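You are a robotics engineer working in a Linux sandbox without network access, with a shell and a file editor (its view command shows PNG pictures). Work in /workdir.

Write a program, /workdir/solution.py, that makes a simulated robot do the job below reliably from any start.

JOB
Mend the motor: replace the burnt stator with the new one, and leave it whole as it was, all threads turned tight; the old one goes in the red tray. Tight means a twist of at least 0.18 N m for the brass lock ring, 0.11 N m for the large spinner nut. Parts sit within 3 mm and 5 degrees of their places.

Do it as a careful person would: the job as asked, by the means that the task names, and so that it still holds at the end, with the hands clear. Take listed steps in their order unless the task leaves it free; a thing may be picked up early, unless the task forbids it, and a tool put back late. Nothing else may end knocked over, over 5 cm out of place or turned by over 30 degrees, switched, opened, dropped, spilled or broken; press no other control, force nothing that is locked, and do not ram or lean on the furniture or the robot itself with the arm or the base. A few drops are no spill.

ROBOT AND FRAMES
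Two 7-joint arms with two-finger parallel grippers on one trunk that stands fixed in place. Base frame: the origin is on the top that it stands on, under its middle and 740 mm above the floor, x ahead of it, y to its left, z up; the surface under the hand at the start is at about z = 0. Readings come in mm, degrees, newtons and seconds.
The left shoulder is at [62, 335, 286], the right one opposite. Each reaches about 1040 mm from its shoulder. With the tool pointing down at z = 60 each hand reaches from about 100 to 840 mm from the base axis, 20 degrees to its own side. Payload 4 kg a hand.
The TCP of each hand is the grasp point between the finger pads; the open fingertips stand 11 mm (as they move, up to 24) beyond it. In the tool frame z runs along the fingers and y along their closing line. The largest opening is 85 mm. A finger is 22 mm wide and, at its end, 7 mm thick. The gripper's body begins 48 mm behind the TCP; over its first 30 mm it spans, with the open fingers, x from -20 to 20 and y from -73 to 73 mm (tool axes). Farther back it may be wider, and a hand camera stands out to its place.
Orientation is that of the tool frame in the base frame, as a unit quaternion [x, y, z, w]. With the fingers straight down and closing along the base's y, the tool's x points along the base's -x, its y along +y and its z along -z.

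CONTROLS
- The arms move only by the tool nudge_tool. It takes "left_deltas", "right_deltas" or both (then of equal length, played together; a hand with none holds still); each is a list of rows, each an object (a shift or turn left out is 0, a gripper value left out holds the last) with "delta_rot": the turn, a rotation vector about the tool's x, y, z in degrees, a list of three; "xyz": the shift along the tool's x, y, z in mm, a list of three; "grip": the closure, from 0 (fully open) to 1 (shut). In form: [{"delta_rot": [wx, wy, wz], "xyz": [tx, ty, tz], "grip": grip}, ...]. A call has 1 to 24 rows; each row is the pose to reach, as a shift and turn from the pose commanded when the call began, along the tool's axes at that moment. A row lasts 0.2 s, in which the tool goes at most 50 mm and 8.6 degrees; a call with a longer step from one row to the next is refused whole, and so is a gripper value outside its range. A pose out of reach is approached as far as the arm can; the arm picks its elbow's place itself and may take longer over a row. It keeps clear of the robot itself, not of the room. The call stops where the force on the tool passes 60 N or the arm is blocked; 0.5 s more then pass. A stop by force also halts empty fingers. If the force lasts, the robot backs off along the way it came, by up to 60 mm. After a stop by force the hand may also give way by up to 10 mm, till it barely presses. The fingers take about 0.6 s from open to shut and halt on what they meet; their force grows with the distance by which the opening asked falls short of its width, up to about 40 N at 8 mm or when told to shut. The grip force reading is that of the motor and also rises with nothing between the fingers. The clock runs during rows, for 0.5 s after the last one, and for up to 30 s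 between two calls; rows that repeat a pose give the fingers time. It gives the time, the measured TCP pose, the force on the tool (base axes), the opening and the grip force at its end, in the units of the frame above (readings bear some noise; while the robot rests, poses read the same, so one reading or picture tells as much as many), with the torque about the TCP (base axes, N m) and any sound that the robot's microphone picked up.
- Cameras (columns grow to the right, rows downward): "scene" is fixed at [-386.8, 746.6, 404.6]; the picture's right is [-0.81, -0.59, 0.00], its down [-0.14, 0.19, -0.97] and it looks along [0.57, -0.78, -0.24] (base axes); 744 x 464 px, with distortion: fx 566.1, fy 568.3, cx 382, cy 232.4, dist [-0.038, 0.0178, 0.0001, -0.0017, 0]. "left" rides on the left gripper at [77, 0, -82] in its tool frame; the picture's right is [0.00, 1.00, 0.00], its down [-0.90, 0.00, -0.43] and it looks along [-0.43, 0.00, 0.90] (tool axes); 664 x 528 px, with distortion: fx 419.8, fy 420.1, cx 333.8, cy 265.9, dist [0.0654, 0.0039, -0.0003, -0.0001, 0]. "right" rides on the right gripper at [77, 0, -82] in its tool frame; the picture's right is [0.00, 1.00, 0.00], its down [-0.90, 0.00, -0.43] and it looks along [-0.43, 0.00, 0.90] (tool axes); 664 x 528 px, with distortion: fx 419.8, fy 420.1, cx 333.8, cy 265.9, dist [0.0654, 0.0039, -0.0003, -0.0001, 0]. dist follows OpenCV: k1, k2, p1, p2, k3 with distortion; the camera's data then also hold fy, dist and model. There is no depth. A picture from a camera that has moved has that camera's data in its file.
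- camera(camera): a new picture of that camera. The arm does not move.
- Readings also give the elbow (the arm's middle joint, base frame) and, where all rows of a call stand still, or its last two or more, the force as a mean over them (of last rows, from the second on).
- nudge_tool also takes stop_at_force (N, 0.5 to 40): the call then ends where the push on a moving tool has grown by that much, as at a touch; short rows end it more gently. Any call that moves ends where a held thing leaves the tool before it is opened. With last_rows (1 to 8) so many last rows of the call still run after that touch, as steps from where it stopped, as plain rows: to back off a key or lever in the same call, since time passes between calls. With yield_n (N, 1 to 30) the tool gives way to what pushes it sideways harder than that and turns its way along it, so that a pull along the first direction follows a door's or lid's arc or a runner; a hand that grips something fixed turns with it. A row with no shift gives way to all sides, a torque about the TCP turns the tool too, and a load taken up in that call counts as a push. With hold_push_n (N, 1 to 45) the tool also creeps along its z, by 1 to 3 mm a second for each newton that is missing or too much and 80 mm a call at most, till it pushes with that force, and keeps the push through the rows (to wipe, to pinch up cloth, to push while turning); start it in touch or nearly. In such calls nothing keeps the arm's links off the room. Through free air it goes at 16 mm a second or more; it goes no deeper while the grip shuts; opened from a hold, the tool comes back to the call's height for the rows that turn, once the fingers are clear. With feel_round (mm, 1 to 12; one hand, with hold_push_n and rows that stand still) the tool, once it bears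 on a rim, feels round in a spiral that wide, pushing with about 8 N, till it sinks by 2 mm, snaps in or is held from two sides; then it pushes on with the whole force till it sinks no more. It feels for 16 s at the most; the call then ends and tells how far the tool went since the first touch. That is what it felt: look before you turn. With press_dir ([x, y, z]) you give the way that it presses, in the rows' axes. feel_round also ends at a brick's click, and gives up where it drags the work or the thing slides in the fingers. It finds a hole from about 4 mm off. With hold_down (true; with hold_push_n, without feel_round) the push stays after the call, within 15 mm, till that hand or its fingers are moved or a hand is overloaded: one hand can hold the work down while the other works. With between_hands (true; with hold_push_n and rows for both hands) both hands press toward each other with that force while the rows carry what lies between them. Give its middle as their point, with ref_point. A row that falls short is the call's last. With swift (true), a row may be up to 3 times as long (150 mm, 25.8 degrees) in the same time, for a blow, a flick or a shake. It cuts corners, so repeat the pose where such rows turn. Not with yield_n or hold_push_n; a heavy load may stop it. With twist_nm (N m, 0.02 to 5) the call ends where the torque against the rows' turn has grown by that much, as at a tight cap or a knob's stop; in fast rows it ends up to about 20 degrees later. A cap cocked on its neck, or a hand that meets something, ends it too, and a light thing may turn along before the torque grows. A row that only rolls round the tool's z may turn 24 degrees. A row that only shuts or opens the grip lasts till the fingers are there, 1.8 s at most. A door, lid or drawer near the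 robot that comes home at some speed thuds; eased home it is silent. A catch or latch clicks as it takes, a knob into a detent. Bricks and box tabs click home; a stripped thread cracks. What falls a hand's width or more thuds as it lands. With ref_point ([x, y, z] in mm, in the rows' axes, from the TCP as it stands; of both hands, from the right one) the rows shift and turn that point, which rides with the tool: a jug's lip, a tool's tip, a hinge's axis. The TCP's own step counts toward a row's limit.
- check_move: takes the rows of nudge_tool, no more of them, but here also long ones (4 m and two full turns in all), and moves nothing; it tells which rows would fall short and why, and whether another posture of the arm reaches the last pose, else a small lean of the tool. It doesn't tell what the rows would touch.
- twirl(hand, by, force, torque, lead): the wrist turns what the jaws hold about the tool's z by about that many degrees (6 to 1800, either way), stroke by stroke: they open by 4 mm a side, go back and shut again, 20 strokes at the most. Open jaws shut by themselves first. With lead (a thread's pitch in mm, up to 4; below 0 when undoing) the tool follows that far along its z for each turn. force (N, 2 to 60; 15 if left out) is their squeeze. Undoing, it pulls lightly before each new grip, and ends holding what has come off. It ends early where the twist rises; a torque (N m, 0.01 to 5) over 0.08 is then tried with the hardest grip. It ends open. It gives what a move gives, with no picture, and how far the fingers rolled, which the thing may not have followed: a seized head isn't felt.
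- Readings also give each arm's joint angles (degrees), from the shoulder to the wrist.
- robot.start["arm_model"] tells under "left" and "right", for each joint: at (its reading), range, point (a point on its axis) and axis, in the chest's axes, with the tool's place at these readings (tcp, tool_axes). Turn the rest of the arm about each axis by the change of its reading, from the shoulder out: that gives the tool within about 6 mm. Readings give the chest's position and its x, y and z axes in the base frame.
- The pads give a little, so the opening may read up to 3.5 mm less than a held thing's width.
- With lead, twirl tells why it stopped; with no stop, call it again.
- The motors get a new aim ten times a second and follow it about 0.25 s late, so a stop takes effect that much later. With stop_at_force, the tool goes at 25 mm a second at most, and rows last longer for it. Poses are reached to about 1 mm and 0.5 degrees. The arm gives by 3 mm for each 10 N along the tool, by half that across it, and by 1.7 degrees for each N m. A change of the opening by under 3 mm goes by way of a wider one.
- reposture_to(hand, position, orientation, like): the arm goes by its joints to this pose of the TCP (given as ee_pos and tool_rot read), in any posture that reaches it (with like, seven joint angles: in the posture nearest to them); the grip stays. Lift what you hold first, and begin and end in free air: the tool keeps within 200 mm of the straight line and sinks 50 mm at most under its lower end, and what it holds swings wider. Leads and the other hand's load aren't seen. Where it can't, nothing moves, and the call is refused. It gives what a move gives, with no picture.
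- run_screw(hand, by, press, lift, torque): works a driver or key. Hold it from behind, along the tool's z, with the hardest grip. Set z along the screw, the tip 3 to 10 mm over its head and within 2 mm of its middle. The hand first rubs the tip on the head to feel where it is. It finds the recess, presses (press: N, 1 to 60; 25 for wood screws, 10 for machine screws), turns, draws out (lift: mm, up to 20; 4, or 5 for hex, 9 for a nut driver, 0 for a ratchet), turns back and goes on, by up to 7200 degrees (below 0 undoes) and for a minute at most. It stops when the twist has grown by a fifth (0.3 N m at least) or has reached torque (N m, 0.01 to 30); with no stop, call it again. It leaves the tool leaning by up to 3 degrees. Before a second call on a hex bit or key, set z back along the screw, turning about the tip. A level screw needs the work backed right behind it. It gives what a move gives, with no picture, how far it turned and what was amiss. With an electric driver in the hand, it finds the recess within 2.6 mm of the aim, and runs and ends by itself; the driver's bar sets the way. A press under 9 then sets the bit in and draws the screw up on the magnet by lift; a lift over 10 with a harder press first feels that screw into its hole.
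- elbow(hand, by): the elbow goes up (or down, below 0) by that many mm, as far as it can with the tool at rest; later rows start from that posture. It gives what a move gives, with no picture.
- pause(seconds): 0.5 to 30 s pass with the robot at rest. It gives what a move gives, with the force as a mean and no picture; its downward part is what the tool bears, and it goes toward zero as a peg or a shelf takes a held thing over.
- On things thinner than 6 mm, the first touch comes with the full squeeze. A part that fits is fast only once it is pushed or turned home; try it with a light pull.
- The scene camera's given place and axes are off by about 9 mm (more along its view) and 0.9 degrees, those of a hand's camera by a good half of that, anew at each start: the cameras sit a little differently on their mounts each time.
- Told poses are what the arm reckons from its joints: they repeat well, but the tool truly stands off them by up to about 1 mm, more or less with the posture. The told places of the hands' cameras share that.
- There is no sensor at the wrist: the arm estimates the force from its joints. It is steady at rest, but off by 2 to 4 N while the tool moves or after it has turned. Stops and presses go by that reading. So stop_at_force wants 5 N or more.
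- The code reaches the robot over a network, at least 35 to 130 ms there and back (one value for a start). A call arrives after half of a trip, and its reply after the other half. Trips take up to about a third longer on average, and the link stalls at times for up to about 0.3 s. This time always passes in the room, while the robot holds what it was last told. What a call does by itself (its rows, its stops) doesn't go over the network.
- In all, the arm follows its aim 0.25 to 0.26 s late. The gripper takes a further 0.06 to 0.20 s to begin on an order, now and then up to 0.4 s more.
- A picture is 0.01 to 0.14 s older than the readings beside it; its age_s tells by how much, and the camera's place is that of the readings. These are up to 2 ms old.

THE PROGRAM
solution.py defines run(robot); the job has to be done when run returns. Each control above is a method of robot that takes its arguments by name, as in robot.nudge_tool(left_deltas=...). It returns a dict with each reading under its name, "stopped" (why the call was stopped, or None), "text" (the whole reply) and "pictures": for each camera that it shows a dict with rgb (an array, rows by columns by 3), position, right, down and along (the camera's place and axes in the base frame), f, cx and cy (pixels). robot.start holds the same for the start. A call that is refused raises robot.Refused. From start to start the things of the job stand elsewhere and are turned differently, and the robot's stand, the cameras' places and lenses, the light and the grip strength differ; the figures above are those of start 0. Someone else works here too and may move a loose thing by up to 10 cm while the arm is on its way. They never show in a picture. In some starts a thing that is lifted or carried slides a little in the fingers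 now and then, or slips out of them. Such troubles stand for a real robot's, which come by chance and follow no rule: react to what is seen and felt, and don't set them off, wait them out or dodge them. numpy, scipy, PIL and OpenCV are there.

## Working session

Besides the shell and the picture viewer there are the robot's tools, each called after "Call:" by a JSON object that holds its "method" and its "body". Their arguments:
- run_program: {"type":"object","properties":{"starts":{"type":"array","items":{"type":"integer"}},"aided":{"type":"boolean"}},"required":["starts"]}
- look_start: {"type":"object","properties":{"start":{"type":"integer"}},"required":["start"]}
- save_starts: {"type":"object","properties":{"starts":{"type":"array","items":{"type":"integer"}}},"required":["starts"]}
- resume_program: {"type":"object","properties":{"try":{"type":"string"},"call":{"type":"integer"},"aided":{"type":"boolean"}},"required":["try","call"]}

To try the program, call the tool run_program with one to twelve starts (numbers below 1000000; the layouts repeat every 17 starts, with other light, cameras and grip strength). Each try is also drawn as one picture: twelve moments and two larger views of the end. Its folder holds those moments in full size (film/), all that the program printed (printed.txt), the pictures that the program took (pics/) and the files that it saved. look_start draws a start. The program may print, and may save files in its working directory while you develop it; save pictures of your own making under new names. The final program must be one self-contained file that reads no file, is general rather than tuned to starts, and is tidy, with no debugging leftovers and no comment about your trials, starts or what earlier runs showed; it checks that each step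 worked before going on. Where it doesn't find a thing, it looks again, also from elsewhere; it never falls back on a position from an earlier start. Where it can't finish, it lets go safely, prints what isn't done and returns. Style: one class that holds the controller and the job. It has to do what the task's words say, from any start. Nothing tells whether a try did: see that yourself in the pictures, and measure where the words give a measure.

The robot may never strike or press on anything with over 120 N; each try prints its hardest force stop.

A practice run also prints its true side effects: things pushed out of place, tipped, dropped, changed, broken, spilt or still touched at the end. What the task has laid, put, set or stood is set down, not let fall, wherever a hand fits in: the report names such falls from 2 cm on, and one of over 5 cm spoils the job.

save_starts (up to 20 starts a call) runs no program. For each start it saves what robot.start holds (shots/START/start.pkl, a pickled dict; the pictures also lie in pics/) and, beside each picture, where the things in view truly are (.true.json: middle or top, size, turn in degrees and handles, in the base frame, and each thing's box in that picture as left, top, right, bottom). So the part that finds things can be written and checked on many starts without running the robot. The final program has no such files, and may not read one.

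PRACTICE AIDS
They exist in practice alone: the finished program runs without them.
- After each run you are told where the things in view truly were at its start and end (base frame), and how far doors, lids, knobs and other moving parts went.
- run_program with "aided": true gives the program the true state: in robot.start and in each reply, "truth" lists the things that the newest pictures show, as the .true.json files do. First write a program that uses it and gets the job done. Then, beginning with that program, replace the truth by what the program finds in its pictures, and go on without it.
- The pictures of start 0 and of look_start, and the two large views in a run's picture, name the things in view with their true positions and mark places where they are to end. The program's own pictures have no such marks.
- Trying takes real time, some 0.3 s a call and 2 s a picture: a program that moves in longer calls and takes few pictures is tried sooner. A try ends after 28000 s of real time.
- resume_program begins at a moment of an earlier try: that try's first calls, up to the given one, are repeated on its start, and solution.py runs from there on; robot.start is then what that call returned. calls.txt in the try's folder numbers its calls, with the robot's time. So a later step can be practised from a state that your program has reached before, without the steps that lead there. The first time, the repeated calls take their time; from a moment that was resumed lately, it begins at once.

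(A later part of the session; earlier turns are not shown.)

```bash
cd /workdir; sed -n 850,1270p solution.py
```

```text
        part = self.held
        if part.chamfer_limit == np.inf:
            return False
        view = self.look()
        foot = self.spot(view, part, self.carried(part.foot, self.measured()), 10)
        if foot is not None:
            spoke = np.outer(part.edges[0] + np.array([-0.4, 0.0, 0.5, 0.9]), [1, 0, 0]) + UP * part.face
            angles = self.at[3] + np.arange(-part.arc, part.arc + 1, 4)
            image, _ = self.colours(view, foot + self.turned(spoke, angles[:, None]))
            steps = np.diff(ndimage.gaussian_filter1d(np.log(image + 12), 1.5, axis=0), axis=1)
            bore, _, chamfer = np.linalg.norm(steps, axis=2).mean(0)
            part.overturned = chamfer / bore > part.chamfer_limit
            part.chamfer_limit = max(chamfer / bore, part.chamfer_limit)
        return part.overturned

    def let_go(self, foot):
        """Open the fingers from a part that rests at a place, and rise to where it can be seen."""
        part, self.held = self.held, None
        part.foot, part.mounted = foot, False
        part.yaw += self.at[3] - self.grasp[3]
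        self.set_gap(self.opening(part))
        if part.on_rim:
            self.tip_over(part)
        self.move(self.at + RAISE * LOOK_HEIGHT, step=15)

    def tip_over(self, part):
        """Lay a part that stands on its rim between the open fingers flat, by pushing its top with one of them."""
        start = self.at + RAISE * 1.4 * part.radius
        ways = self.turned([0, 1, 0], self.at[3] + np.array([0, 180]))
        ends = start + np.pad(ways, ((0, 0), (0, 2))) * (self.gap / 2 + 0.7 * part.radius)
        way = np.argmax(self.slack(ends, self.body(), [part.name]))
        self.move([start, ends[way]], step=5)
        part.foot, part.on_rim = part.foot + ways[way] * (part.radius + part.height / 2), False

    def plan_grip(self, part):
        """A pose and an opening for gripping a loose part; narrower and more askew where it lies in a corner."""
        wide = self.opening(part)
        for gap, step, offsets, margin in ((wide, 10, (0,), 4), (wide - 6, 5, (0, -4, 4, -8, 8), 2)):
            headings, tilts = self.headings(part.foot, step), range(-40, 41, step)
            if part is self.rotor:
                headings, tilts = part.yaw + np.add.outer([-720, -360, 0, 360, 720], ROTOR_GRIPS).ravel(), (0, -10, 10)
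            elif part.on_rim:
                headings = headings[np.abs(self.wrapped(headings - part.yaw, 180)) < 20]
            elif part.overturned:
                tilts, offsets = (0, -10, 10), (-OVERHANG,)
            poses, body = self.grasp_poses(part, headings, tilts, offsets), self.hand_points(gap)
            if self.slack(poses, body, [part.name]).max() >= margin:
                break
        cost = 0.4 * np.abs(self.frame(poses).inv().apply(part.foot + UP * part.grip - poses[:, :3])[:, 0])
        if part is self.rotor:
            cost += 0.08 * np.abs(self.wrapped(poses[:, 3] - part.yaw - self.rotor_grip))
        return self.best_pose(poses, body, f'grip the {part.name}', [part.name], cost=cost), gap

    def find_close(self, part):
        """Come over a loose part and look at it, following it if it has been moved; give the pose for gripping it."""
        for _ in range(6):
            pose, gap = self.plan_grip(part)
            self.set_gap(gap)
            view = self.look_from(pose + RAISE * LOOK_HEIGHT)
            if part.on_rim:
                return pose
            planned, yaw = part.foot, part.yaw
            part.foot = self.spot(view, part, planned, 14)
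            if part.foot is None:
                self.search(part, planned)
                continue
            if part is self.rotor:
                part.yaw = self.propeller_yaw(view) or yaw
            if self.span(part.foot - planned) < 3 and abs(part.yaw - yaw) < 10:
                return pose + np.r_[part.foot - planned, part.yaw - yaw, 0]
        raise RuntimeError(f'the {part.name} was not found from close by')

    def pick_loose(self, part):
        """Pick a part up from where it lies; tell whether it is held."""
        pose = self.find_close(part)
        held = self.reach_down(part, pose) and self.close_on(part)
        self.move(pose + RAISE * (CARRY_HEIGHT if held else LOOK_HEIGHT), step=8)
        return self.holding()

    def set_down(self, pose):
        """Lower the held part from over a pose until it rests, and let go; tell whether it is seen standing there."""
        part = self.held
        foot = self.grounded(self.carried(part.foot, pose))
        self.feel(pose[2] - 1.5, 7)
        if not self.holding():
            return False
        self.let_go(foot)
        part.foot = self.spot(self.look(), part, part.foot, 14)
        return part.foot is not None

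    def setting_pose(self, feet, cost, enough, leans=(0,)):
        """The best pose for standing the held part on one of these places."""
        headings = self.at[3] + np.arange(-330, 331, 30)
        poses = self.carry_poses(feet, headings[np.abs(headings - self.bearing(feet.mean(0))) < 180], leans)
        return self.best_pose(poses, self.body(self.opening(self.held)), f'set the {self.held.name} down',
                              enough=enough, cost=np.repeat(cost, len(poses) // len(feet)))

    def put_aside(self):
        """Stand the held part on a free piece of the bench near the motor, behind neither mast nor leaflet."""
        room = ndimage.distance_transform_edt(self.bare & (self.relief()[0] == 0))[::8, ::8] * MAP_CELL
        feet = self.cells[::8, ::8]
        away = self.span(feet - self.motor.centre)
        deep, wide, _ = np.moveaxis(self.local(self.leaflet, feet), -1, 0)
        behind = (feet[..., 0] < 20) | ((deep > 0) & (np.abs(wide) < LEAFLET_HALF_WIDTH + deep / 3))
        in_reach = np.abs(self.span(feet - self.shoulders[self.hand]) - 480) < 215
        free = (room > self.held.radius + 12) & (away < 400) & in_reach & ~behind
        if not free.any():
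            raise RuntimeError(f'there is no free place for the {self.held.name}')
        feet = feet[free]
        from_mast = self.span(feet - [40, 0, 0])
        cost = 0.08 * away[free] - 0.15 * np.minimum(room[free], 60) - 0.12 * np.minimum(from_mast, 150)
        if self.held is self.rotor and not self.fresh.mounted:
            cost -= 0.15 * np.minimum(self.span(feet - self.fresh.foot), 130)
        if abs(self.grasp[4]) > 5:
            upright = self.carry_poses(feet, self.headings(self.at, 30), [-self.grasp[4]])
            slack = self.slack(upright, self.hand_points(self.opening(self.held)))
            cost -= np.minimum(slack.reshape(len(feet), -1).max(1), 20)
        pose = self.setting_pose(feet, cost, 28)
        return self.travel(pose + RAISE * CARRY_HEIGHT) and self.set_down(pose)

    def turn_over(self):
        """Put the held part aside the other way up: the right hand pinches its faces where it
        overhangs the pads, rolls half a turn and hands it back."""
        part = self.held
        if not self.travel(self.carry_poses([HANDOVER - UP * part.height / 2], [90])[0]):
            return
        rest = np.array(self.reply['right_ee_pos']), Rotation.from_quat(self.reply['right_tool_rot'])
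        pinch = HANDOVER - [0, part.radius - OVERHANG + self.fingertip(part.height), 0]
        clear, wide = pinch - [0, 60, 0], part.height + 14
        axes = Rotation.from_quat([0, 1, 1, 0])
        self.assist(clear, axes, wide)
        self.assist(pinch, axes, wide)
        if abs(self.assist(pinch, axes, 0) - part.height) < 4:
            self.set_gap(FULL_GAP)
            for _ in range(2):
                axes = axes * Rotation.from_euler('z', -90, degrees=True)
                self.assist(pinch, axes, 0)
            self.set_gap(0)
            part.overturned = False
        self.assist(pinch, axes, wide)
        self.assist(clear, axes, wide)
        self.assist(*rest, FULL_GAP)
        if self.holding():
            self.put_aside()

    def put_in_tray(self):
        """Stand the held part in the red tray, following the tray if it has been moved."""
        for _ in range(3):
            feet = self.tray.centre + self.turned(self.patch(UP * TRAY_FLOOR, 18, 6).reshape(-1, 3), self.tray.yaw)
            pose = self.setting_pose(feet, 0.1 * self.span(feet - self.tray.centre), 14, (0, -6, -12, -18))
            if not self.travel(pose + RAISE * (TRAY_RIM + 12)):
                return False
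            if self.tray_stands(self.look()):
                return self.set_down(pose)
            self.search_tray()
            if not self.holding():
                return False
        raise RuntimeError('the red tray was not seen from close by')

    # ---------------------------------------------------------------- work at the post

    def seated(self, part):
        """A copy of a part as it sits on the post."""
        return Record(**{**vars(part), 'foot': self.motor.centre + UP * part.seat})

    def spin_plan(self, yaw, grips):
        """How to hold the rotor (heading less blade direction, one of grips) and how far to spin it on
        the post from a direction of the blades, so that they are free to rise."""
        spins = np.arange(-90, 91, 3)
        middle, seated = len(spins) // 2, self.seated(self.rotor)
        plans, bearing = [], self.bearing(seated.foot)
        for grip in grips:
            heading = bearing + self.wrapped(yaw + grip - bearing)
            poses = self.grasp_poses(seated, heading + spins)
            load = self.frame(poses[middle]).inv().apply(self.turned(BLADES, yaw) + seated.foot - poses[middle, :3])
            spinning = np.minimum(self.slack(poses, self.hand_points(self.opening(self.rotor)), ['post']),
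                                  2 * self.slack(poses, load, ['post', 'bracket']))
            rising = self.slack(poses, load, ['post'])
            for k, spin in enumerate(spins):
                room = min(rising[k], spinning[min(k, middle):max(k, middle) + 1].min(), 10)
                if room:
                    cost = 0.1 * abs(spin) + 0.05 * abs(self.wrapped(grip, 180)) + 0.01 * abs(heading - bearing)
                    plans.append((cost - room, grip, heading, spin))
        if not plans:
            raise RuntimeError('there is no room for the propeller over the motor')
        return min(plans)[1:]

    def stroke_range(self):
        """The two ends of the widest turn that the hand can make round the lock ring."""
        poses = self.grasp_poses(self.seated(self.ring), self.headings(self.motor.centre, 5))
        slack = self.slack(poses, self.hand_points(self.opening(self.ring)), ['post'])
        strokes = [(min(slack[a:b + 1].min(), 10) + 0.4 * (b - a) - 0.02 * abs(a + b - len(poses)), a, b)
                   for a in range(len(poses)) for b in range(a + 4, min(a + 25, len(poses))) if slack[a:b + 1].all()]
        if not strokes:
            raise RuntimeError('there is no room to turn the lock ring')
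        _, a, b = max(strokes)
        return poses[a], poses[b]

    def reach_to_post(self, part, pose):
        """Put the open fingers round a part on the post."""
        self.set_gap(self.opening(part))
        self.travel(pose + RAISE * (LOOK_HEIGHT if part is self.rotor else 45))
        if not self.reach_down(part, pose):
            raise RuntimeError(f'the fingers could not get round the {part.name}')

    def draw_off(self, force):
        """Lift the held part clear of the post; tell whether it came."""
        return self.holding() and self.feel(self.grasp[2] + POST_TOP + 6 - self.held.foot[2], force)

    def unscrew_ring(self):
        low, high = self.stroke_range()
        stroke = high[3] - low[3]
        self.reach_to_post(self.ring, low + RAISE * (self.ring.foot[2] - self.ring.seat))
        free = self.ring.seat + THREAD_TURNS * THREAD_PITCH
        for _ in range(int(720 * THREAD_TURNS / stroke)):
            self.set_gap(0)
            if not self.grips(self.ring):
                break
            level = self.ring.foot[2] + THREAD_PITCH * stroke / 360
            self.ring.foot[2] = min(level, free)
            risen = RAISE * (self.ring.foot[2] - self.ring.seat)
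            self.move(high + risen, swing=15)
            if level > free + 0.1 and self.close_on(self.ring):
                if self.draw_off(10) or not self.holding():
                    return
                self.held = None
            self.set_gap(self.opening(self.ring))
            self.move(low + risen, swing=20)
            self.trim()
        raise RuntimeError('the lock ring did not come off')

    def pick_mounted(self, part):
        """Take the topmost part off the post; tell whether it is held."""
        if part is self.ring:
            self.unscrew_ring()
            return self.holding()
        spin = 0
        if part is self.rotor:
            self.rotor_grip, heading, spin = self.spin_plan(part.yaw, ROTOR_GRIPS)
            pose = self.grasp_poses(part, [heading])[0]
        else:
            pose = self.best_pose(self.grasp_poses(part, self.headings(part.foot, 5)),
                                  self.hand_points(self.opening(part)), f'grip the {part.name}', ['post'])
        self.reach_to_post(part, pose)
        if not self.close_on(part):
            self.search(part, part.foot, off_post=True)
            return False
        if spin and self.feel(pose[2] + 6, 25):
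            self.move([pose + RAISE * 2, pose + RAISE * 2 + ROLL * spin], step=4, swing=4)
        if not self.draw_off(25) and self.holding():
            self.feel(pose[2], 8)
            self.let_go(part.foot)
            raise RuntimeError(f'the {part.name} is stuck on the post')
        return self.holding()

    def thread_on(self, pose, short):
        """Lower the held part over the post until so far short of a pose, trying round the aim if it catches."""
        above = pose + RAISE * (POST_TOP + 4 - self.held.seat)
        for shift in [np.zeros(3), *self.turned([1.5, 0, 0], pose[3] + np.array([0, 180, 90, 270]))]:
            aim = above + np.r_[shift, 0, 0]
            self.move(aim)
            self.feel(pose[2] + short, 10)
            if not self.holding():
                return False
            if self.reading('ee_pos')[2] < pose[2] + 4.5 or 'snap' in self.heard:
                return True
            self.move(aim, step=5)
        return False

    def snap_home(self, pose):
        """Spin the held rotor, which hangs just over its seat, to a pose and push it until it snaps in."""
        self.move(pose + RAISE * 2, swing=4)
        for depth in (5, 8, 11):
            self.move(pose - RAISE * depth, step=1.5)
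            if 'snap' in self.heard:
                self.move(pose - RAISE)
                return
        self.let_go(self.motor.centre + UP * self.rotor.seat)
        raise RuntimeError('the rotor did not snap in')

    def twist_held(self, part, turn):
        """Tighten a gripped part by a few degrees and open; the wrist's torque then drops by the twist that it held."""
        self.move(self.at - turn * ROLL, swing=2)
        loaded = self.reading('torque')[2]
        self.set_gap(self.opening(part))
        return loaded - self.reading('torque')[2]

    def tighten_ring(self):
        """Screw the ring, which rests on the start of its thread, down until it has twice held the twist asked for."""
        low, high = self.stroke_range()
        thread, rolled, twists = 360 * THREAD_TURNS, 0.0, [0.0, 0.0]

        def risen(angle):
            return RAISE * THREAD_PITCH * max(thread - angle, 0) / 360

        self.reach_to_post(self.ring, high + risen(0))
        while rolled < 2 * thread and len(twists) < 14 and twists[-2] < 1.25 * RING_TIGHT:
            self.set_gap(0)
            if not self.grips(self.ring):
                break
            heading = self.at[3]
            ahead = rolled + heading - low[3]
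            ran_free = self.move([self.at - RAISE, low + risen(ahead) - RAISE], twist_nm=0.25,
                                 swing=15 if ahead < thread - 60 else 6)
            if self.at[3] > low[3] + 5 and not ran_free and rolled + heading - self.at[3] > thread - 150:
                twists = sorted([*twists, self.twist_held(self.ring, 8)])
            rolled += max(heading - self.at[3], 10)
            self.set_gap(self.opening(self.ring))
            back = high if self.at[3] < low[3] + 20 else np.r_[high[:3], self.at[3], 0]
            self.move(back + risen(rolled), swing=20)
            self.trim()
        self.move(self.at + RAISE * LOOK_HEIGHT, step=15)
        if twists[-2] < RING_TIGHT:
            raise RuntimeError('the lock ring did not get tight')
        print(f'The lock ring held {twists[-2]:.2f} N m.')

    def tighten_nut(self):
        """Turn the spinner nut tight against the bell, which holds still once it has snapped in."""
        nut = self.part('spinner nut', radius=11, height=23, grip=3, face=23)
        nut.foot = self.rotor.foot + UP * (self.rotor.height - nut.height)
        poses = self.grasp_poses(nut, self.rotor.yaw + NUT_FLATS + np.arange(-720, 721, 45))
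        pose = self.best_pose(poses, self.hand_points(self.opening(nut)), 'grip the spinner nut', ['post'], enough=28)
        self.reach_to_post(nut, pose)
        twist = 1.4 * NUT_TIGHT
        for _ in range(12):
            self.reply = self.robot.twirl(hand=self.hand, by=30, force=30, torque=twist, lead=THREAD_PITCH)
            tight = 'torque asked' in (self.reply['stopped'] or '')
            self.sync()
            if tight:
                self.move(self.at + RAISE * LOOK_HEIGHT, step=15)
                print(f'The spinner nut held {twist:.2f} N m.')
                return
            self.move(pose)
        raise RuntimeError('the spinner nut did not get tight')

    def put_on_post(self):
        """Seat the held part on the post; tell whether it is seen to sit there.
        A part that is held awkwardly or upside down is put aside instead, to be gripped anew."""
        part, spin = self.held, 0
        seat = self.motor.centre + UP * (part.seat + (THREAD_TURNS * THREAD_PITCH if part is self.ring else 0))
        headings = self.headings(seat, 5)
        if part is self.rotor:
            _, heading, spin = self.spin_plan(self.first_yaw, [self.grasp[3] - part.yaw])
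            headings = [heading + spin]
        poses, body = self.carry_poses([seat], headings), self.body(self.opening(part))
        if abs(self.grasp[4]) > (25 if self.slack(poses, body, ['post']).any() else 3) or self.upside_down():
            self.put_aside()
            return False
        pose = self.best_pose(poses, body, f'fit the {part.name}', ['post'])
        if not self.travel(pose + RAISE * (POST_TOP + 8 - seat[2])):
            return False
        self.heard = ''
        if self.slid() or not self.thread_on(pose, 2 if part is self.rotor else -2):
            if self.holding():
                self.put_aside()
            return False
        if part is self.rotor:
            self.snap_home(self.carry_poses([seat], [pose[3] - spin])[0])
        self.let_go(seat)
        self.note_mounted(part)
        if self.spot(self.look(), part, seat, 3) is None:
            self.search(part, seat)
        return part.mounted

    # ---------------------------------------------------------------- the job

    def transfer(self, part, put):
        """Pick a part up and put it somewhere, beginning again if it slips on the way."""
        for _ in range(12):
            if part.foot is None:
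                part.overturned, part.chamfer_limit = False, part.chamfer
                self.search(part, self.at[:3])
                if part is self.burnt and self.over(self.tray, part.foot, TRAY_HALF):
                    return
            pick = self.pick_mounted if part.mounted else self.pick_loose
            if not pick(part):
                continue
            if part.on_rim:
                self.put_aside()
            elif part.overturned:
                self.turn_over()
            elif put():
                return
        raise RuntimeError(f'the {part.name} could not be brought to its place')

    def withdraw(self):
        """Set down whatever is held, and take the hand up and away from the work."""
        with suppress(RuntimeError, ValueError, self.robot.Refused):
            if self.holding():
                self.put_aside()
        if self.holding():
            self.feel(self.fingertip(0), 7)
        if self.gap == 0:
            self.set_gap(min(float(self.reading('finger_gap')) + 14, FULL_GAP))
        self.move(self.at + RAISE * max(0, 260 - self.at[2]))

    def run(self):
        steps = [('find the things', self.survey),
                 ('take the rotor off', self.transfer, self.rotor, self.put_aside),
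                 ('take the lock ring off', self.transfer, self.ring, self.put_aside),
                 ('take the collar off', self.transfer, self.collar, self.put_aside),
                 ('put the burnt stator in the tray', self.transfer, self.burnt, self.put_in_tray),
                 ('fit the new stator', self.transfer, self.fresh, self.put_on_post),
                 ('fit the collar', self.transfer, self.collar, self.put_on_post),
                 ('fit the lock ring', self.transfer, self.ring, self.put_on_post),
                 ('tighten the lock ring', self.tighten_ring),
                 ('fit the rotor', self.transfer, self.rotor, self.put_on_post),
                 ('tighten the spinner nut', self.tighten_nut)]
        try:
            while steps:
                _, action, *arguments = steps[0]
                action(*arguments)
                steps.pop(0)
            print('The motor is mended.')
        except (RuntimeError, ValueError, self.robot.Refused) as trouble:
            print(f'Stopped: {trouble}. Not done: {", ".join(step[0] for step in steps)}.')
        self.withdraw()


def run(robot):
    MotorMender(robot).run()
```

Call:
{"method": "run_program", "body": {"starts": [114,115,116,117,118,119,120,121,122,123,124,125]}}

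```text
start 114: the program ran to its end; ended at 441 s after 244 calls; force stops 0; side effects: none; picture: runs/039_start114/film.png
truly, at the start (base frame, mm): new stator middle [34.0, -103.0, 9.0], turned 74.0 degrees; long propeller middle [160.0, 0.0, 86.0], turned -75.0 degrees; rotor bell middle [160.0, 0.0, 71.0], turned -90.0 degrees; large spinner nut middle [160.0, 0.0, 108.0], turned -90.0 degrees; scrap top [425.0, 373.0, 4.0], turned -171.0 degrees; leaflet middle [449.0, 23.0, 133.0], turned -83.0 degrees; red tray middle [425.0, 373.0, 14.0], turned -171.0 degrees
truly, at the end (base frame, mm): new stator middle [160.0, 0.0, 48.0], turned 94.0 degrees; white spacer collar middle [160.0, 1.0, 60.0], turned -86.0 degrees; long propeller middle [160.0, 0.0, 86.0], turned -76.0 degrees; blue washer middle [160.0, 0.0, 93.0], turned -92.0 degrees; brass lock ring middle [160.0, 0.0, 67.0], turned -78.0 degrees; rotor bell middle [160.0, 0.0, 71.0], turned -92.0 degrees; large spinner nut middle [160.0, 0.0, 108.0], turned -91.0 degrees; leaflet middle [449.0, 23.0, 133.0], turned -83.0 degrees
The lock ring held 0.24 N m.
The spinner nut held 0.15 N m.
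The motor is mended.

start 115: the simulator could not run this start; take another

start 116: the program ran to its end; ended at 437 s after 243 calls; force stops 0; side effects: none; picture: runs/039_start116/film.png
truly, at the start (base frame, mm): new stator middle [7.0, -202.0, 9.0], turned -58.0 degrees; long propeller middle [160.0, -200.0, 86.0], turned -75.0 degrees; blue washer middle [160.0, -200.0, 93.0], turned -90.0 degrees; rotor bell middle [160.0, -200.0, 71.0], turned -90.0 degrees; large spinner nut middle [160.0, -200.0, 108.0], turned -90.0 degrees; scrap top [409.0, 228.0, 4.0], turned 148.0 degrees; leaflet middle [435.0, -173.0, 133.0], turned -87.0 degrees; orange wire reel middle [530.0, -760.0, 25.0], turned -90.0 degrees; red tray middle [409.0, 228.0, 14.0], turned 148.0 degrees
truly, at the end (base frame, mm): new stator middle [160.0, -200.0, 48.0], turned -2.0 degrees; white spacer collar middle [160.0, -200.0, 60.0], turned -142.0 degrees; long propeller middle [160.0, -200.0, 86.0], turned -77.0 degrees; blue washer middle [160.0, -200.0, 93.0], turned -92.0 degrees; brass lock ring middle [160.0, -200.0, 67.0], turned -58.0 degrees; rotor bell middle [160.0, -200.0, 71.0], turned -92.0 degrees; large spinner nut middle [160.0, -200.0, 108.0], turned -92.0 degrees; burnt stator middle [409.0, 230.0, 13.0], turned -120.0 degrees; scrap top [409.0, 228.0, 4.0], turned 148.0 degrees; leaflet middle [435.0, -173.0, 133.0], turned -87.0 degrees
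The lock ring held 0.28 N m.
The spinner nut held 0.15 N m.
The motor is mended.

start 117: the program ran to its end; ended at 442 s after 241 calls; force stops 0; side effects: none; picture: runs/039_start117/film.png
truly, at the start (base frame, mm): new stator middle [41.0, -183.0, 9.0], turned 43.0 degrees; long propeller middle [160.0, -100.0, 86.0], turned -75.0 degrees; blue washer middle [160.0, -100.0, 93.0], turned -90.0 degrees; rotor bell middle [160.0, -100.0, 71.0], turned -90.0 degrees; large spinner nut middle [160.0, -100.0, 108.0], turned -90.0 degrees; scrap top [362.0, 287.0, 4.0], turned 138.0 degrees; leaflet middle [410.0, -64.0, 133.0], turned -83.0 degrees; orange wire reel middle [530.0, -660.0, 25.0], turned -90.0 degrees; red tray middle [362.0, 287.0, 14.0], turned 138.0 degrees
truly, at the end (base frame, mm): new stator middle [160.0, -100.0, 48.0], turned 108.0 degrees; white spacer collar middle [161.0, -100.0, 60.0], turned -37.0 degrees; long propeller middle [160.0, -100.0, 86.0], turned -76.0 degrees; blue washer middle [160.0, -100.0, 93.0], turned -91.0 degrees; brass lock ring middle [160.0, -100.0, 67.0], turned 172.0 degrees; rotor bell middle [160.0, -100.0, 71.0], turned -91.0 degrees; large spinner nut middle [160.0, -100.0, 108.0], turned -91.0 degrees; burnt stator middle [361.0, 287.0, 13.0], turned -120.0 degrees; scrap top [362.0, 287.0, 4.0], turned 138.0 degrees; leaflet middle [410.0, -64.0, 133.0], turned -83.0 degrees
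The lock ring held 0.35 N m.
The spinner nut held 0.15 N m.
The motor is mended.

start 118: the program ran to its end; ended at 524 s after 293 calls; force stops 0; side effects: none; picture: runs/039_start118/film.png
truly, at the start (base frame, mm): new stator middle [84.0, -185.0, 9.0], turned -66.0 degrees; long propeller middle [110.0, 50.0, 86.0], turned -75.0 degrees; blue washer middle [110.0, 50.0, 93.0], turned -90.0 degrees; rotor bell middle [110.0, 50.0, 71.0], turned -90.0 degrees; large spinner nut middle [110.0, 50.0, 108.0], turned -90.0 degrees; scrap top [330.0, 383.0, 4.0], turned -175.0 degrees; leaflet middle [291.0, 64.0, 133.0], turned -85.0 degrees; purple stock bin middle [450.0, 630.0, 35.0], turned -86.0 degrees; red tray middle [330.0, 383.0, 14.0], turned -175.0 degrees
truly, at the end (base frame, mm): new stator middle [110.0, 50.0, 48.0], turned -63.0 degrees; white spacer collar middle [110.0, 50.0, 60.0], turned -56.0 degrees; long propeller middle [110.0, 50.0, 86.0], turned -77.0 degrees; blue washer middle [110.0, 50.0, 93.0], turned -92.0 degrees; brass lock ring middle [110.0, 50.0, 67.0], turned 79.0 degrees; rotor bell middle [110.0, 50.0, 71.0], turned -92.0 degrees; large spinner nut middle [110.0, 50.0, 108.0], turned -91.0 degrees; leaflet middle [291.0, 64.0, 133.0], turned -85.0 degrees
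The lock ring held 0.51 N m.
The spinner nut held 0.15 N m.
The motor is mended.

start 119: the program ran to its end; ended at 431 s after 238 calls; force stops 0; side effects: none; picture: runs/039_start119/film.png
truly, at the start (base frame, mm): new stator middle [19.0, -188.0, 9.0], turned 93.0 degrees; long propeller middle [160.0, -100.0, 86.0], turned -75.0 degrees; blue washer middle [160.0, -100.0, 93.0], turned -90.0 degrees; rotor bell middle [160.0, -100.0, 71.0], turned -90.0 degrees; large spinner nut middle [160.0, -100.0, 108.0], turned -90.0 degrees; scrap top [395.0, 269.0, 4.0], turned 138.0 degrees; leaflet middle [382.0, -109.0, 133.0], turned -82.0 degrees; red tray middle [395.0, 269.0, 14.0], turned 138.0 degrees
truly, at the end (base frame, mm): new stator middle [160.0, -100.0, 48.0], turned 150.0 degrees; white spacer collar middle [159.0, -101.0, 60.0], turned -48.0 degrees; long propeller middle [160.0, -100.0, 86.0], turned -77.0 degrees; blue washer middle [160.0, -100.0, 93.0], turned -92.0 degrees; brass lock ring middle [160.0, -100.0, 67.0], turned -29.0 degrees; rotor bell middle [160.0, -100.0, 71.0], turned -92.0 degrees; large spinner nut middle [160.0, -100.0, 108.0], turned -92.0 degrees; burnt stator middle [394.0, 269.0, 13.0], turned -121.0 degrees; leaflet middle [382.0, -109.0, 133.0], turned -82.0 degrees
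The lock ring held 0.42 N m.
The spinner nut held 0.15 N m.
The motor is mended.

start 120: the program ran to its end; ended at 439 s after 234 calls; force stops 0; side effects: none; picture: runs/039_start120/film.png
truly, at the start (base frame, mm): new stator middle [-1.0, -220.0, 9.0], turned 156.0 degrees; long propeller middle [160.0, -100.0, 86.0], turned -75.0 degrees; blue washer middle [160.0, -100.0, 93.0], turned -90.0 degrees; rotor bell middle [160.0, -100.0, 71.0], turned -90.0 degrees; large spinner nut middle [160.0, -100.0, 108.0], turned -90.0 degrees; scrap top [388.0, 253.0, 4.0], turned 149.0 degrees; leaflet middle [327.0, -166.0, 133.0], turned -90.0 degrees; orange wire reel middle [530.0, -660.0, 25.0], turned -90.0 degrees; red tray middle [388.0, 253.0, 14.0], turned 149.0 degrees
truly, at the end (base frame, mm): new stator middle [160.0, -100.0, 48.0], turned -84.0 degrees; white spacer collar middle [160.0, -100.0, 60.0], turned -48.0 degrees; long propeller middle [160.0, -100.0, 86.0], turned -77.0 degrees; blue washer middle [160.0, -100.0, 93.0], turned -92.0 degrees; brass lock ring middle [160.0, -100.0, 67.0], turned -19.0 degrees; rotor bell middle [160.0, -100.0, 71.0], turned -92.0 degrees; large spinner nut middle [160.0, -100.0, 108.0], turned -91.0 degrees; burnt stator middle [387.0, 254.0, 13.0], turned -120.0 degrees; scrap top [388.0, 253.0, 4.0], turned 149.0 degrees; leaflet middle [327.0, -166.0, 133.0], turned -90.0 degrees
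The lock ring held 0.24 N m.
The spinner nut held 0.15 N m.
The motor is mended.

start 121: the program ran to its end; ended at 447 s after 238 calls; force stops 0; side effects: none; picture: runs/039_start121/film.png
truly, at the start (base frame, mm): new stator middle [233.0, -245.0, 9.0], turned 145.0 degrees; long propeller middle [160.0, -100.0, 86.0], turned -75.0 degrees; blue washer middle [160.0, -100.0, 93.0], turned -90.0 degrees; rotor bell middle [160.0, -100.0, 71.0], turned -90.0 degrees; large spinner nut middle [160.0, -100.0, 108.0], turned -90.0 degrees; scrap top [417.0, 235.0, 4.0], turned 175.0 degrees; leaflet middle [431.0, -95.0, 133.0], turned -95.0 degrees; orange wire reel middle [530.0, -660.0, 25.0], turned -90.0 degrees; red tray middle [417.0, 235.0, 14.0], turned 175.0 degrees
truly, at the end (base frame, mm): new stator middle [160.0, -100.0, 48.0], turned 142.0 degrees; white spacer collar middle [160.0, -101.0, 60.0], turned -49.0 degrees; long propeller middle [160.0, -100.0, 86.0], turned -76.0 degrees; blue washer middle [160.0, -100.0, 93.0], turned -91.0 degrees; brass lock ring middle [160.0, -100.0, 67.0], turned 7.0 degrees; rotor bell middle [160.0, -100.0, 71.0], turned -91.0 degrees; large spinner nut middle [160.0, -100.0, 108.0], turned -90.0 degrees; burnt stator middle [416.0, 236.0, 13.0], turned 59.0 degrees; scrap top [417.0, 235.0, 4.0], turned 175.0 degrees; leaflet middle [431.0, -95.0, 133.0], turned -95.0 degrees
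The lock ring held 0.39 N m.
The spinner nut held 0.15 N m.
The motor is mended.

start 122: the program ran to its end; ended at 449 s after 255 calls; force stops 0; side effects: none; picture: runs/039_start122/film.png
truly, at the start (base frame, mm): new stator middle [148.0, -181.0, 9.0], turned 175.0 degrees; long propeller middle [160.0, 0.0, 86.0], turned -75.0 degrees; blue washer middle [160.0, 0.0, 93.0], turned -90.0 degrees; rotor bell middle [160.0, 0.0, 71.0], turned -90.0 degrees; large spinner nut middle [160.0, 0.0, 108.0], turned -90.0 degrees; scrap top [353.0, 284.0, 4.0], turned 175.0 degrees; leaflet middle [422.0, -13.0, 133.0], turned -83.0 degrees; red tray middle [353.0, 284.0, 14.0], turned 175.0 degrees
truly, at the end (base frame, mm): new stator middle [159.0, 0.0, 48.0], turned -178.0 degrees; white spacer collar middle [161.0, 0.0, 60.0], turned -85.0 degrees; long propeller middle [160.0, 0.0, 86.0], turned -76.0 degrees; blue washer middle [160.0, 0.0, 93.0], turned -91.0 degrees; brass lock ring middle [160.0, 0.0, 67.0], turned -103.0 degrees; rotor bell middle [160.0, 0.0, 71.0], turned -91.0 degrees; large spinner nut middle [160.0, 0.0, 108.0], turned -90.0 degrees; burnt stator middle [354.0, 283.0, 13.0], turned 61.0 degrees; leaflet middle [422.0, -13.0, 133.0], turned -83.0 degrees; red tray middle [353.0, 284.0, 14.0], turned 175.0 degrees
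The lock ring held 0.45 N m.
The spinner nut held 0.15 N m.
The motor is mended.

start 123: the program ran to its end; ended at 441 s after 240 calls; force stops 0; side effects: none; picture: runs/039_start123/film.png
truly, at the start (base frame, mm): long propeller middle [160.0, 0.0, 86.0], turned -75.0 degrees; blue washer middle [160.0, 0.0, 93.0], turned -90.0 degrees; rotor bell middle [160.0, 0.0, 71.0], turned -90.0 degrees; large spinner nut middle [160.0, 0.0, 108.0], turned -90.0 degrees; scrap top [405.0, 252.0, 4.0], turned 139.0 degrees; leaflet middle [443.0, -114.0, 133.0], turned -84.0 degrees; red tray middle [405.0, 252.0, 14.0], turned 139.0 degrees; purple stock bin middle [500.0, 580.0, 35.0], turned -86.0 degrees; orange wire reel middle [530.0, -560.0, 25.0], turned -90.0 degrees
truly, at the end (base frame, mm): new stator middle [160.0, 0.0, 48.0], turned -123.0 degrees; white spacer collar middle [160.0, 0.0, 60.0], turned -112.0 degrees; long propeller middle [160.0, 0.0, 86.0], turned -76.0 degrees; blue washer middle [160.0, 0.0, 93.0], turned -91.0 degrees; brass lock ring middle [160.0, 0.0, 67.0], turned -67.0 degrees; rotor bell middle [160.0, 0.0, 71.0], turned -91.0 degrees; large spinner nut middle [160.0, 0.0, 108.0], turned -90.0 degrees; burnt stator middle [404.0, 252.0, 13.0], turned 30.0 degrees; scrap top [405.0, 252.0, 4.0], turned 139.0 degrees; leaflet middle [443.0, -114.0, 133.0], turned -84.0 degrees; red tray middle [405.0, 252.0, 14.0], turned 139.0 degrees
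The lock ring held 0.30 N m.
The spinner nut held 0.15 N m.
The motor is mended.

start 124: the program ran to its end; ended at 461 s after 252 calls; force stops 0; side effects: none; picture: runs/039_start124/film.png
truly, at the start (base frame, mm): new stator middle [214.0, -268.0, 9.0], turned 24.0 degrees; long propeller middle [160.0, -100.0, 86.0], turned -75.0 degrees; rotor bell middle [160.0, -100.0, 71.0], turned -90.0 degrees; large spinner nut middle [160.0, -100.0, 108.0], turned -90.0 degrees; scrap top [417.0, 265.0, 4.0], turned 134.0 degrees; leaflet middle [408.0, -210.0, 133.0], turned -98.0 degrees
truly, at the end (base frame, mm): new stator middle [160.0, -100.0, 48.0], turned 23.0 degrees; white spacer collar middle [160.0, -101.0, 60.0], turned -10.0 degrees; long propeller middle [160.0, -100.0, 86.0], turned -76.0 degrees; blue washer middle [160.0, -100.0, 93.0], turned -92.0 degrees; brass lock ring middle [160.0, -100.0, 67.0], turned 13.0 degrees; rotor bell middle [160.0, -100.0, 71.0], turned -91.0 degrees; large spinner nut middle [160.0, -100.0, 108.0], turned -90.0 degrees; burnt stator middle [417.0, 266.0, 13.0], turned -121.0 degrees; scrap top [417.0, 265.0, 4.0], turned 134.0 degrees; leaflet middle [408.0, -210.0, 133.0], turned -98.0 degrees
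The lock ring held 0.23 N m.
The spinner nut held 0.15 N m.
The motor is mended.

start 125: the program ran to its end; ended at 490 s after 291 calls; force stops 0; side effects: none; picture: runs/039_start125/film.png
truly, at the start (base frame, mm): new stator middle [85.0, -239.0, 9.0], turned -104.0 degrees; long propeller middle [110.0, -50.0, 86.0], turned -75.0 degrees; blue washer middle [110.0, -50.0, 93.0], turned -90.0 degrees; rotor bell middle [110.0, -50.0, 71.0], turned -90.0 degrees; large spinner nut middle [110.0, -50.0, 108.0], turned -90.0 degrees; scrap top [331.0, 305.0, 4.0], turned 139.0 degrees; leaflet middle [403.0, -47.0, 133.0], turned -73.0 degrees; red tray middle [331.0, 305.0, 14.0], turned 139.0 degrees
truly, at the end (base frame, mm): new stator middle [110.0, -50.0, 48.0], turned 131.0 degrees; white spacer collar middle [110.0, -50.0, 60.0], turned -92.0 degrees; long propeller middle [110.0, -50.0, 86.0], turned -76.0 degrees; blue washer middle [110.0, -50.0, 93.0], turned -91.0 degrees; brass lock ring middle [110.0, -50.0, 67.0], turned -118.0 degrees; rotor bell middle [110.0, -50.0, 71.0], turned -92.0 degrees; large spinner nut middle [110.0, -50.0, 108.0], turned -91.0 degrees; burnt stator middle [331.0, 305.0, 13.0], turned -120.0 degrees; scrap top [331.0, 305.0, 4.0], turned 139.0 degrees; leaflet middle [403.0, -47.0, 133.0], turned -73.0 degrees
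The lock ring held 0.43 N m.
The spinner nut held 0.15 N m.
The motor is mended.
```

View /workdir/runs/039_start114/film.png

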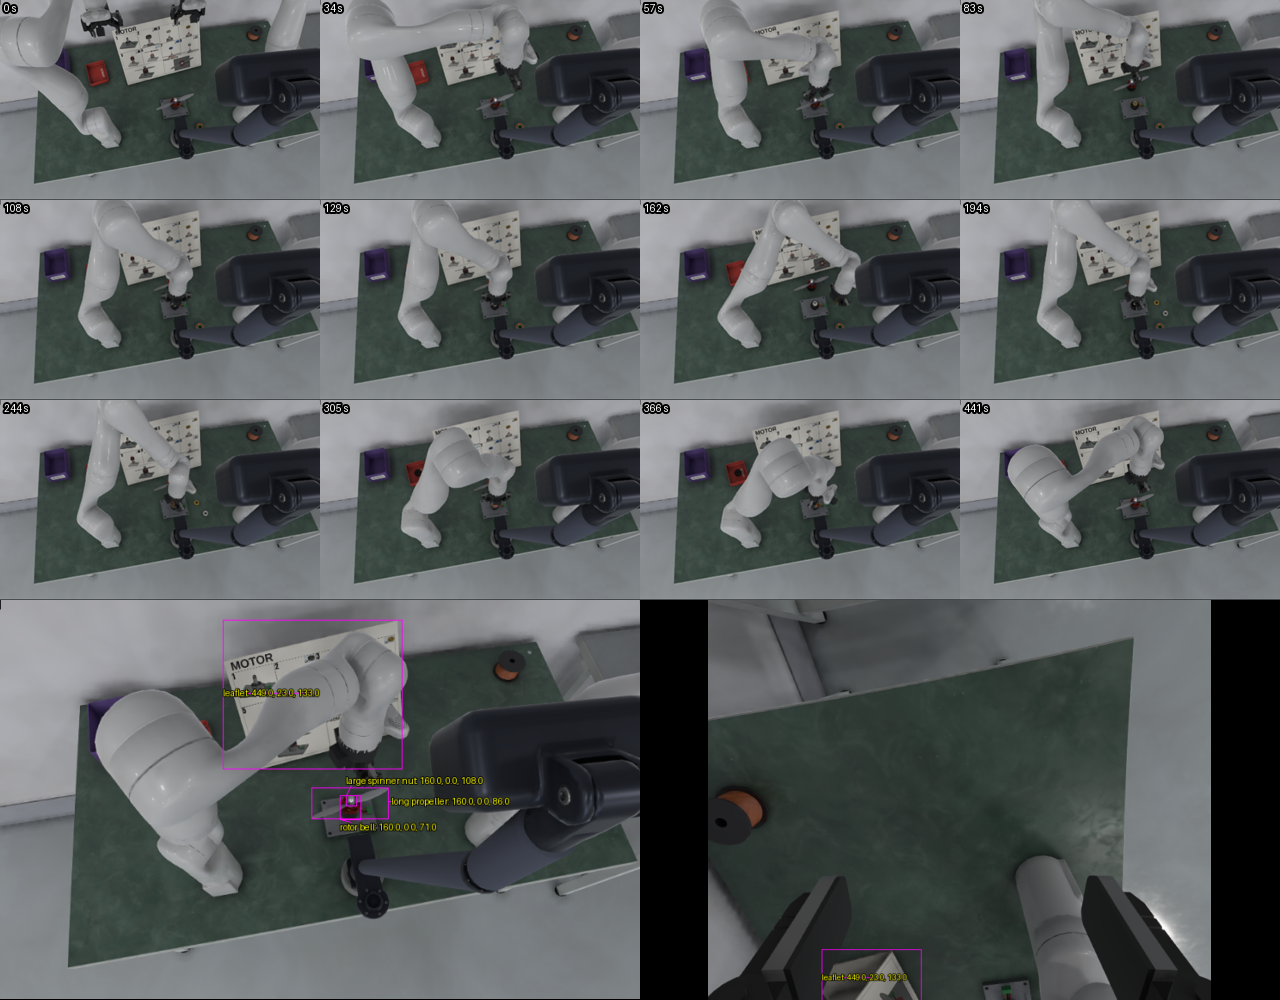

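```bash
cd /workdir; ls runs/039_start115 2>&1; ls runs/039_start114/pics | grep png | tr '\n' ' '; echo; ls runs/039_start114/film; head -c 1500 runs/039_start114/calls.txt; echo; cat dev/slips.py; for d in runs/038_start* runs/039_start*; do echo $d $(wc -l < $d/calls.txt) $(ls $d/pics | grep -c png) left:$(grep -ci "left the\|slip\|thud" $d/calls.txt); done
```

```text
ls: cannot access 'runs/039_start115': No such file or directory
000_left.png 000_right.png 000_scene.png 011_left.png 015_left.png 018_left.png 022_left.png 025_left.png 027_left.png 030_left.png 038_left.png 047_left.png 101_left.png 109_left.png 116_left.png 123_left.png 130_left.png 136_left.png 141_left.png 145_left.png 150_left.png 153_left.png 159_left.png 162_left.png 166_left.png 170_left.png 175_left.png 178_left.png 183_left.png 186_left.png 191_left.png 259_left.png 263_left.png 266_left.png 275_left.png 
00_0s.png
01_34s.png
02_57s.png
03_83s.png
04_108s.png
05_129s.png
06_162s.png
07_194s.png
08_244s.png
09_305s.png
10_366s.png
11_441s.png
1 1.9 s nudge_tool
2 3.3 s nudge_tool
3 11.9 s reposture_to
4 13.1 s nudge_tool
5 14.1 s nudge_tool
6 19.6 s reposture_to
7 20.9 s nudge_tool
8 22.1 s nudge_tool
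9 22.1 s camera
10 24.1 s nudge_tool
11 25.8 s nudge_tool
12 25.9 s camera
13 27.8 s nudge_tool
14 29.6 s nudge_tool
15 29.6 s camera
16 34.0 s nudge_tool
17 35.5 s nudge_tool
18 35.6 s camera
19 39.2 s nudge_tool
20 39.2 s camera
21 43.2 s nudge_tool
22 43.2 s camera
23 47.5 s nudge_tool
24 47.5 s camera
25 57.2 s nudge_tool
26 61.2 s nudge_tool
27 63.0 s nudge_tool
28 65.6 s nudge_tool
29 67.2 s nudge_tool
30 67.3 s camera
31 71.6 s nudge_tool
32 75.0 s nudge_tool
33 77.8 s nudge_tool
34 78.8 s nudge_tool
35 80.8 s nudge_tool
36 82.7 s nudge_tool
37 82.8 s camera
38 84.2 s nudge_tool
39 86.8 s nudge_tool
40 88.1 s nudge_tool
41 90.1 s nudge_tool
42 91.3 s nudge_tool
43 93.8 s nudge_tool
44 94.8 s nudge_tool
45 97.2 s nudge_tool
46 98.3 s nudge_tool
47 100.7 s nudge_tool
48 101.7 s nudge_tool
49 104.1 s nudge_tool
50 105.3 s nudge_tool
51 107.9 s nudge_tool
52 108.9 s nudge_tool
53 111.3 s nudge_tool
54 112.4 s nudge_tool
55 115.0 s nudge_tool
56 116.0 s nudge_tool
57 118.4 s nudge_tool
58 119.5 s nudge_tool
59 121.9 s nudge_tool
60 122.9 s nudge_tool
61 125.3 s nudge_tool
62 126.2 s nudge_tool
63 128.6 s nudge_tool
64 129.6 s nudge_tool
65 132.0 s nudge_tool
66 133.1 s nudge_tool
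67 135.5 s nudge_tool
68 136.5 s nudge_tool
69 138.8 s nudge_tool
70 140.0 s nudge_tool
71 142.4 s nudge_tool
72 143.3 s nudge_tool
73 14
import glob,re,os,sys
n=0;full=0
for f in sorted(glob.glob('/workdir/runs/*/log.txt')):
    run=f.split('/')[-2]
    if run<(sys.argv[1] if len(sys.argv)>1 else '0'): continue
    L=open(f).read().splitlines(); cur=None; full+=any('transfer collar' in l for l in L)
    for i,l in enumerate(L):
        if l.startswith('> transfer'): cur=' '.join(l.split()[2:-1])
        if 'held thing left' in l:
            pos=re.search(r't [\d.]+ (\[[^]]*\])',l).group(1); gap=re.search(r'gap (\S+)',l).group(1)
            t=next((re.search(r'true (.*)',x).group(1) for x in L[i:] if f'SPOT {cur}' in x and 'true (' in x),None)
            print(run,cur,'call',l.split()[0],pos,'gap',gap,'->',t, 'thud' if 'thud' in l else '')
print(full,'runs')
runs/038_start102 260 35 left:0
runs/038_start103 238 35 left:0
runs/038_start104 234 35 left:0
runs/038_start105 253 39 left:0
runs/038_start106 243 35 left:0
runs/038_start107 233 35 left:0
runs/038_start108 271 35 left:0
runs/038_start109 260 39 left:0
runs/038_start110 242 35 left:0
runs/038_start111 297 35 left:0
runs/038_start112 260 38 left:0
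runs/038_start113 291 35 left:0
runs/039_start114 244 35 left:0
runs/039_start116 243 35 left:0
runs/039_start117 241 35 left:0
runs/039_start118 293 35 left:0
runs/039_start119 238 35 left:0
runs/039_start120 234 35 left:0
runs/039_start121 238 35 left:0
runs/039_start122 255 35 left:0
runs/039_start123 240 35 left:0
runs/039_start124 252 39 left:0
runs/039_start125 291 35 left:0
```

```bash
cd /workdir; cat > dev/sheet2.py <<'E'
import glob,sys,os
from PIL import Image,ImageDraw
def sheet(files,out,cols=6,w=300):
    h=w*528//664; rows=(len(files)+cols-1)//cols
    S=Image.new('RGB',(cols*w,rows*h))
    for k,f in enumerate(files):
        im=Image.open(f).convert('RGB').resize((w,h)); ImageDraw.Draw(im).text((3,3),f.split('/')[1][4:]+' '+os.path.basename(f),fill=(255,255,0))
        S.paste(im,(k%cols*w,k//cols*h))
    S.save(out)
L=lambda d:sorted(glob.glob(f'runs/{d}/pics/*_left.png'))
sheet([f for d in('038_start113','039_start114','039_start118') for f in L(d)[15:17]],'dev/tray_check.png',cols=3,w=450)
for d in ('038_start105','038_start109','038_start112','039_start124'):
    sheet(L(d)[8:],f'dev/extra_{d[9:]}.png',cols=6,w=250)
E
python3 dev/sheet2.py
```

```text
(no output)
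```

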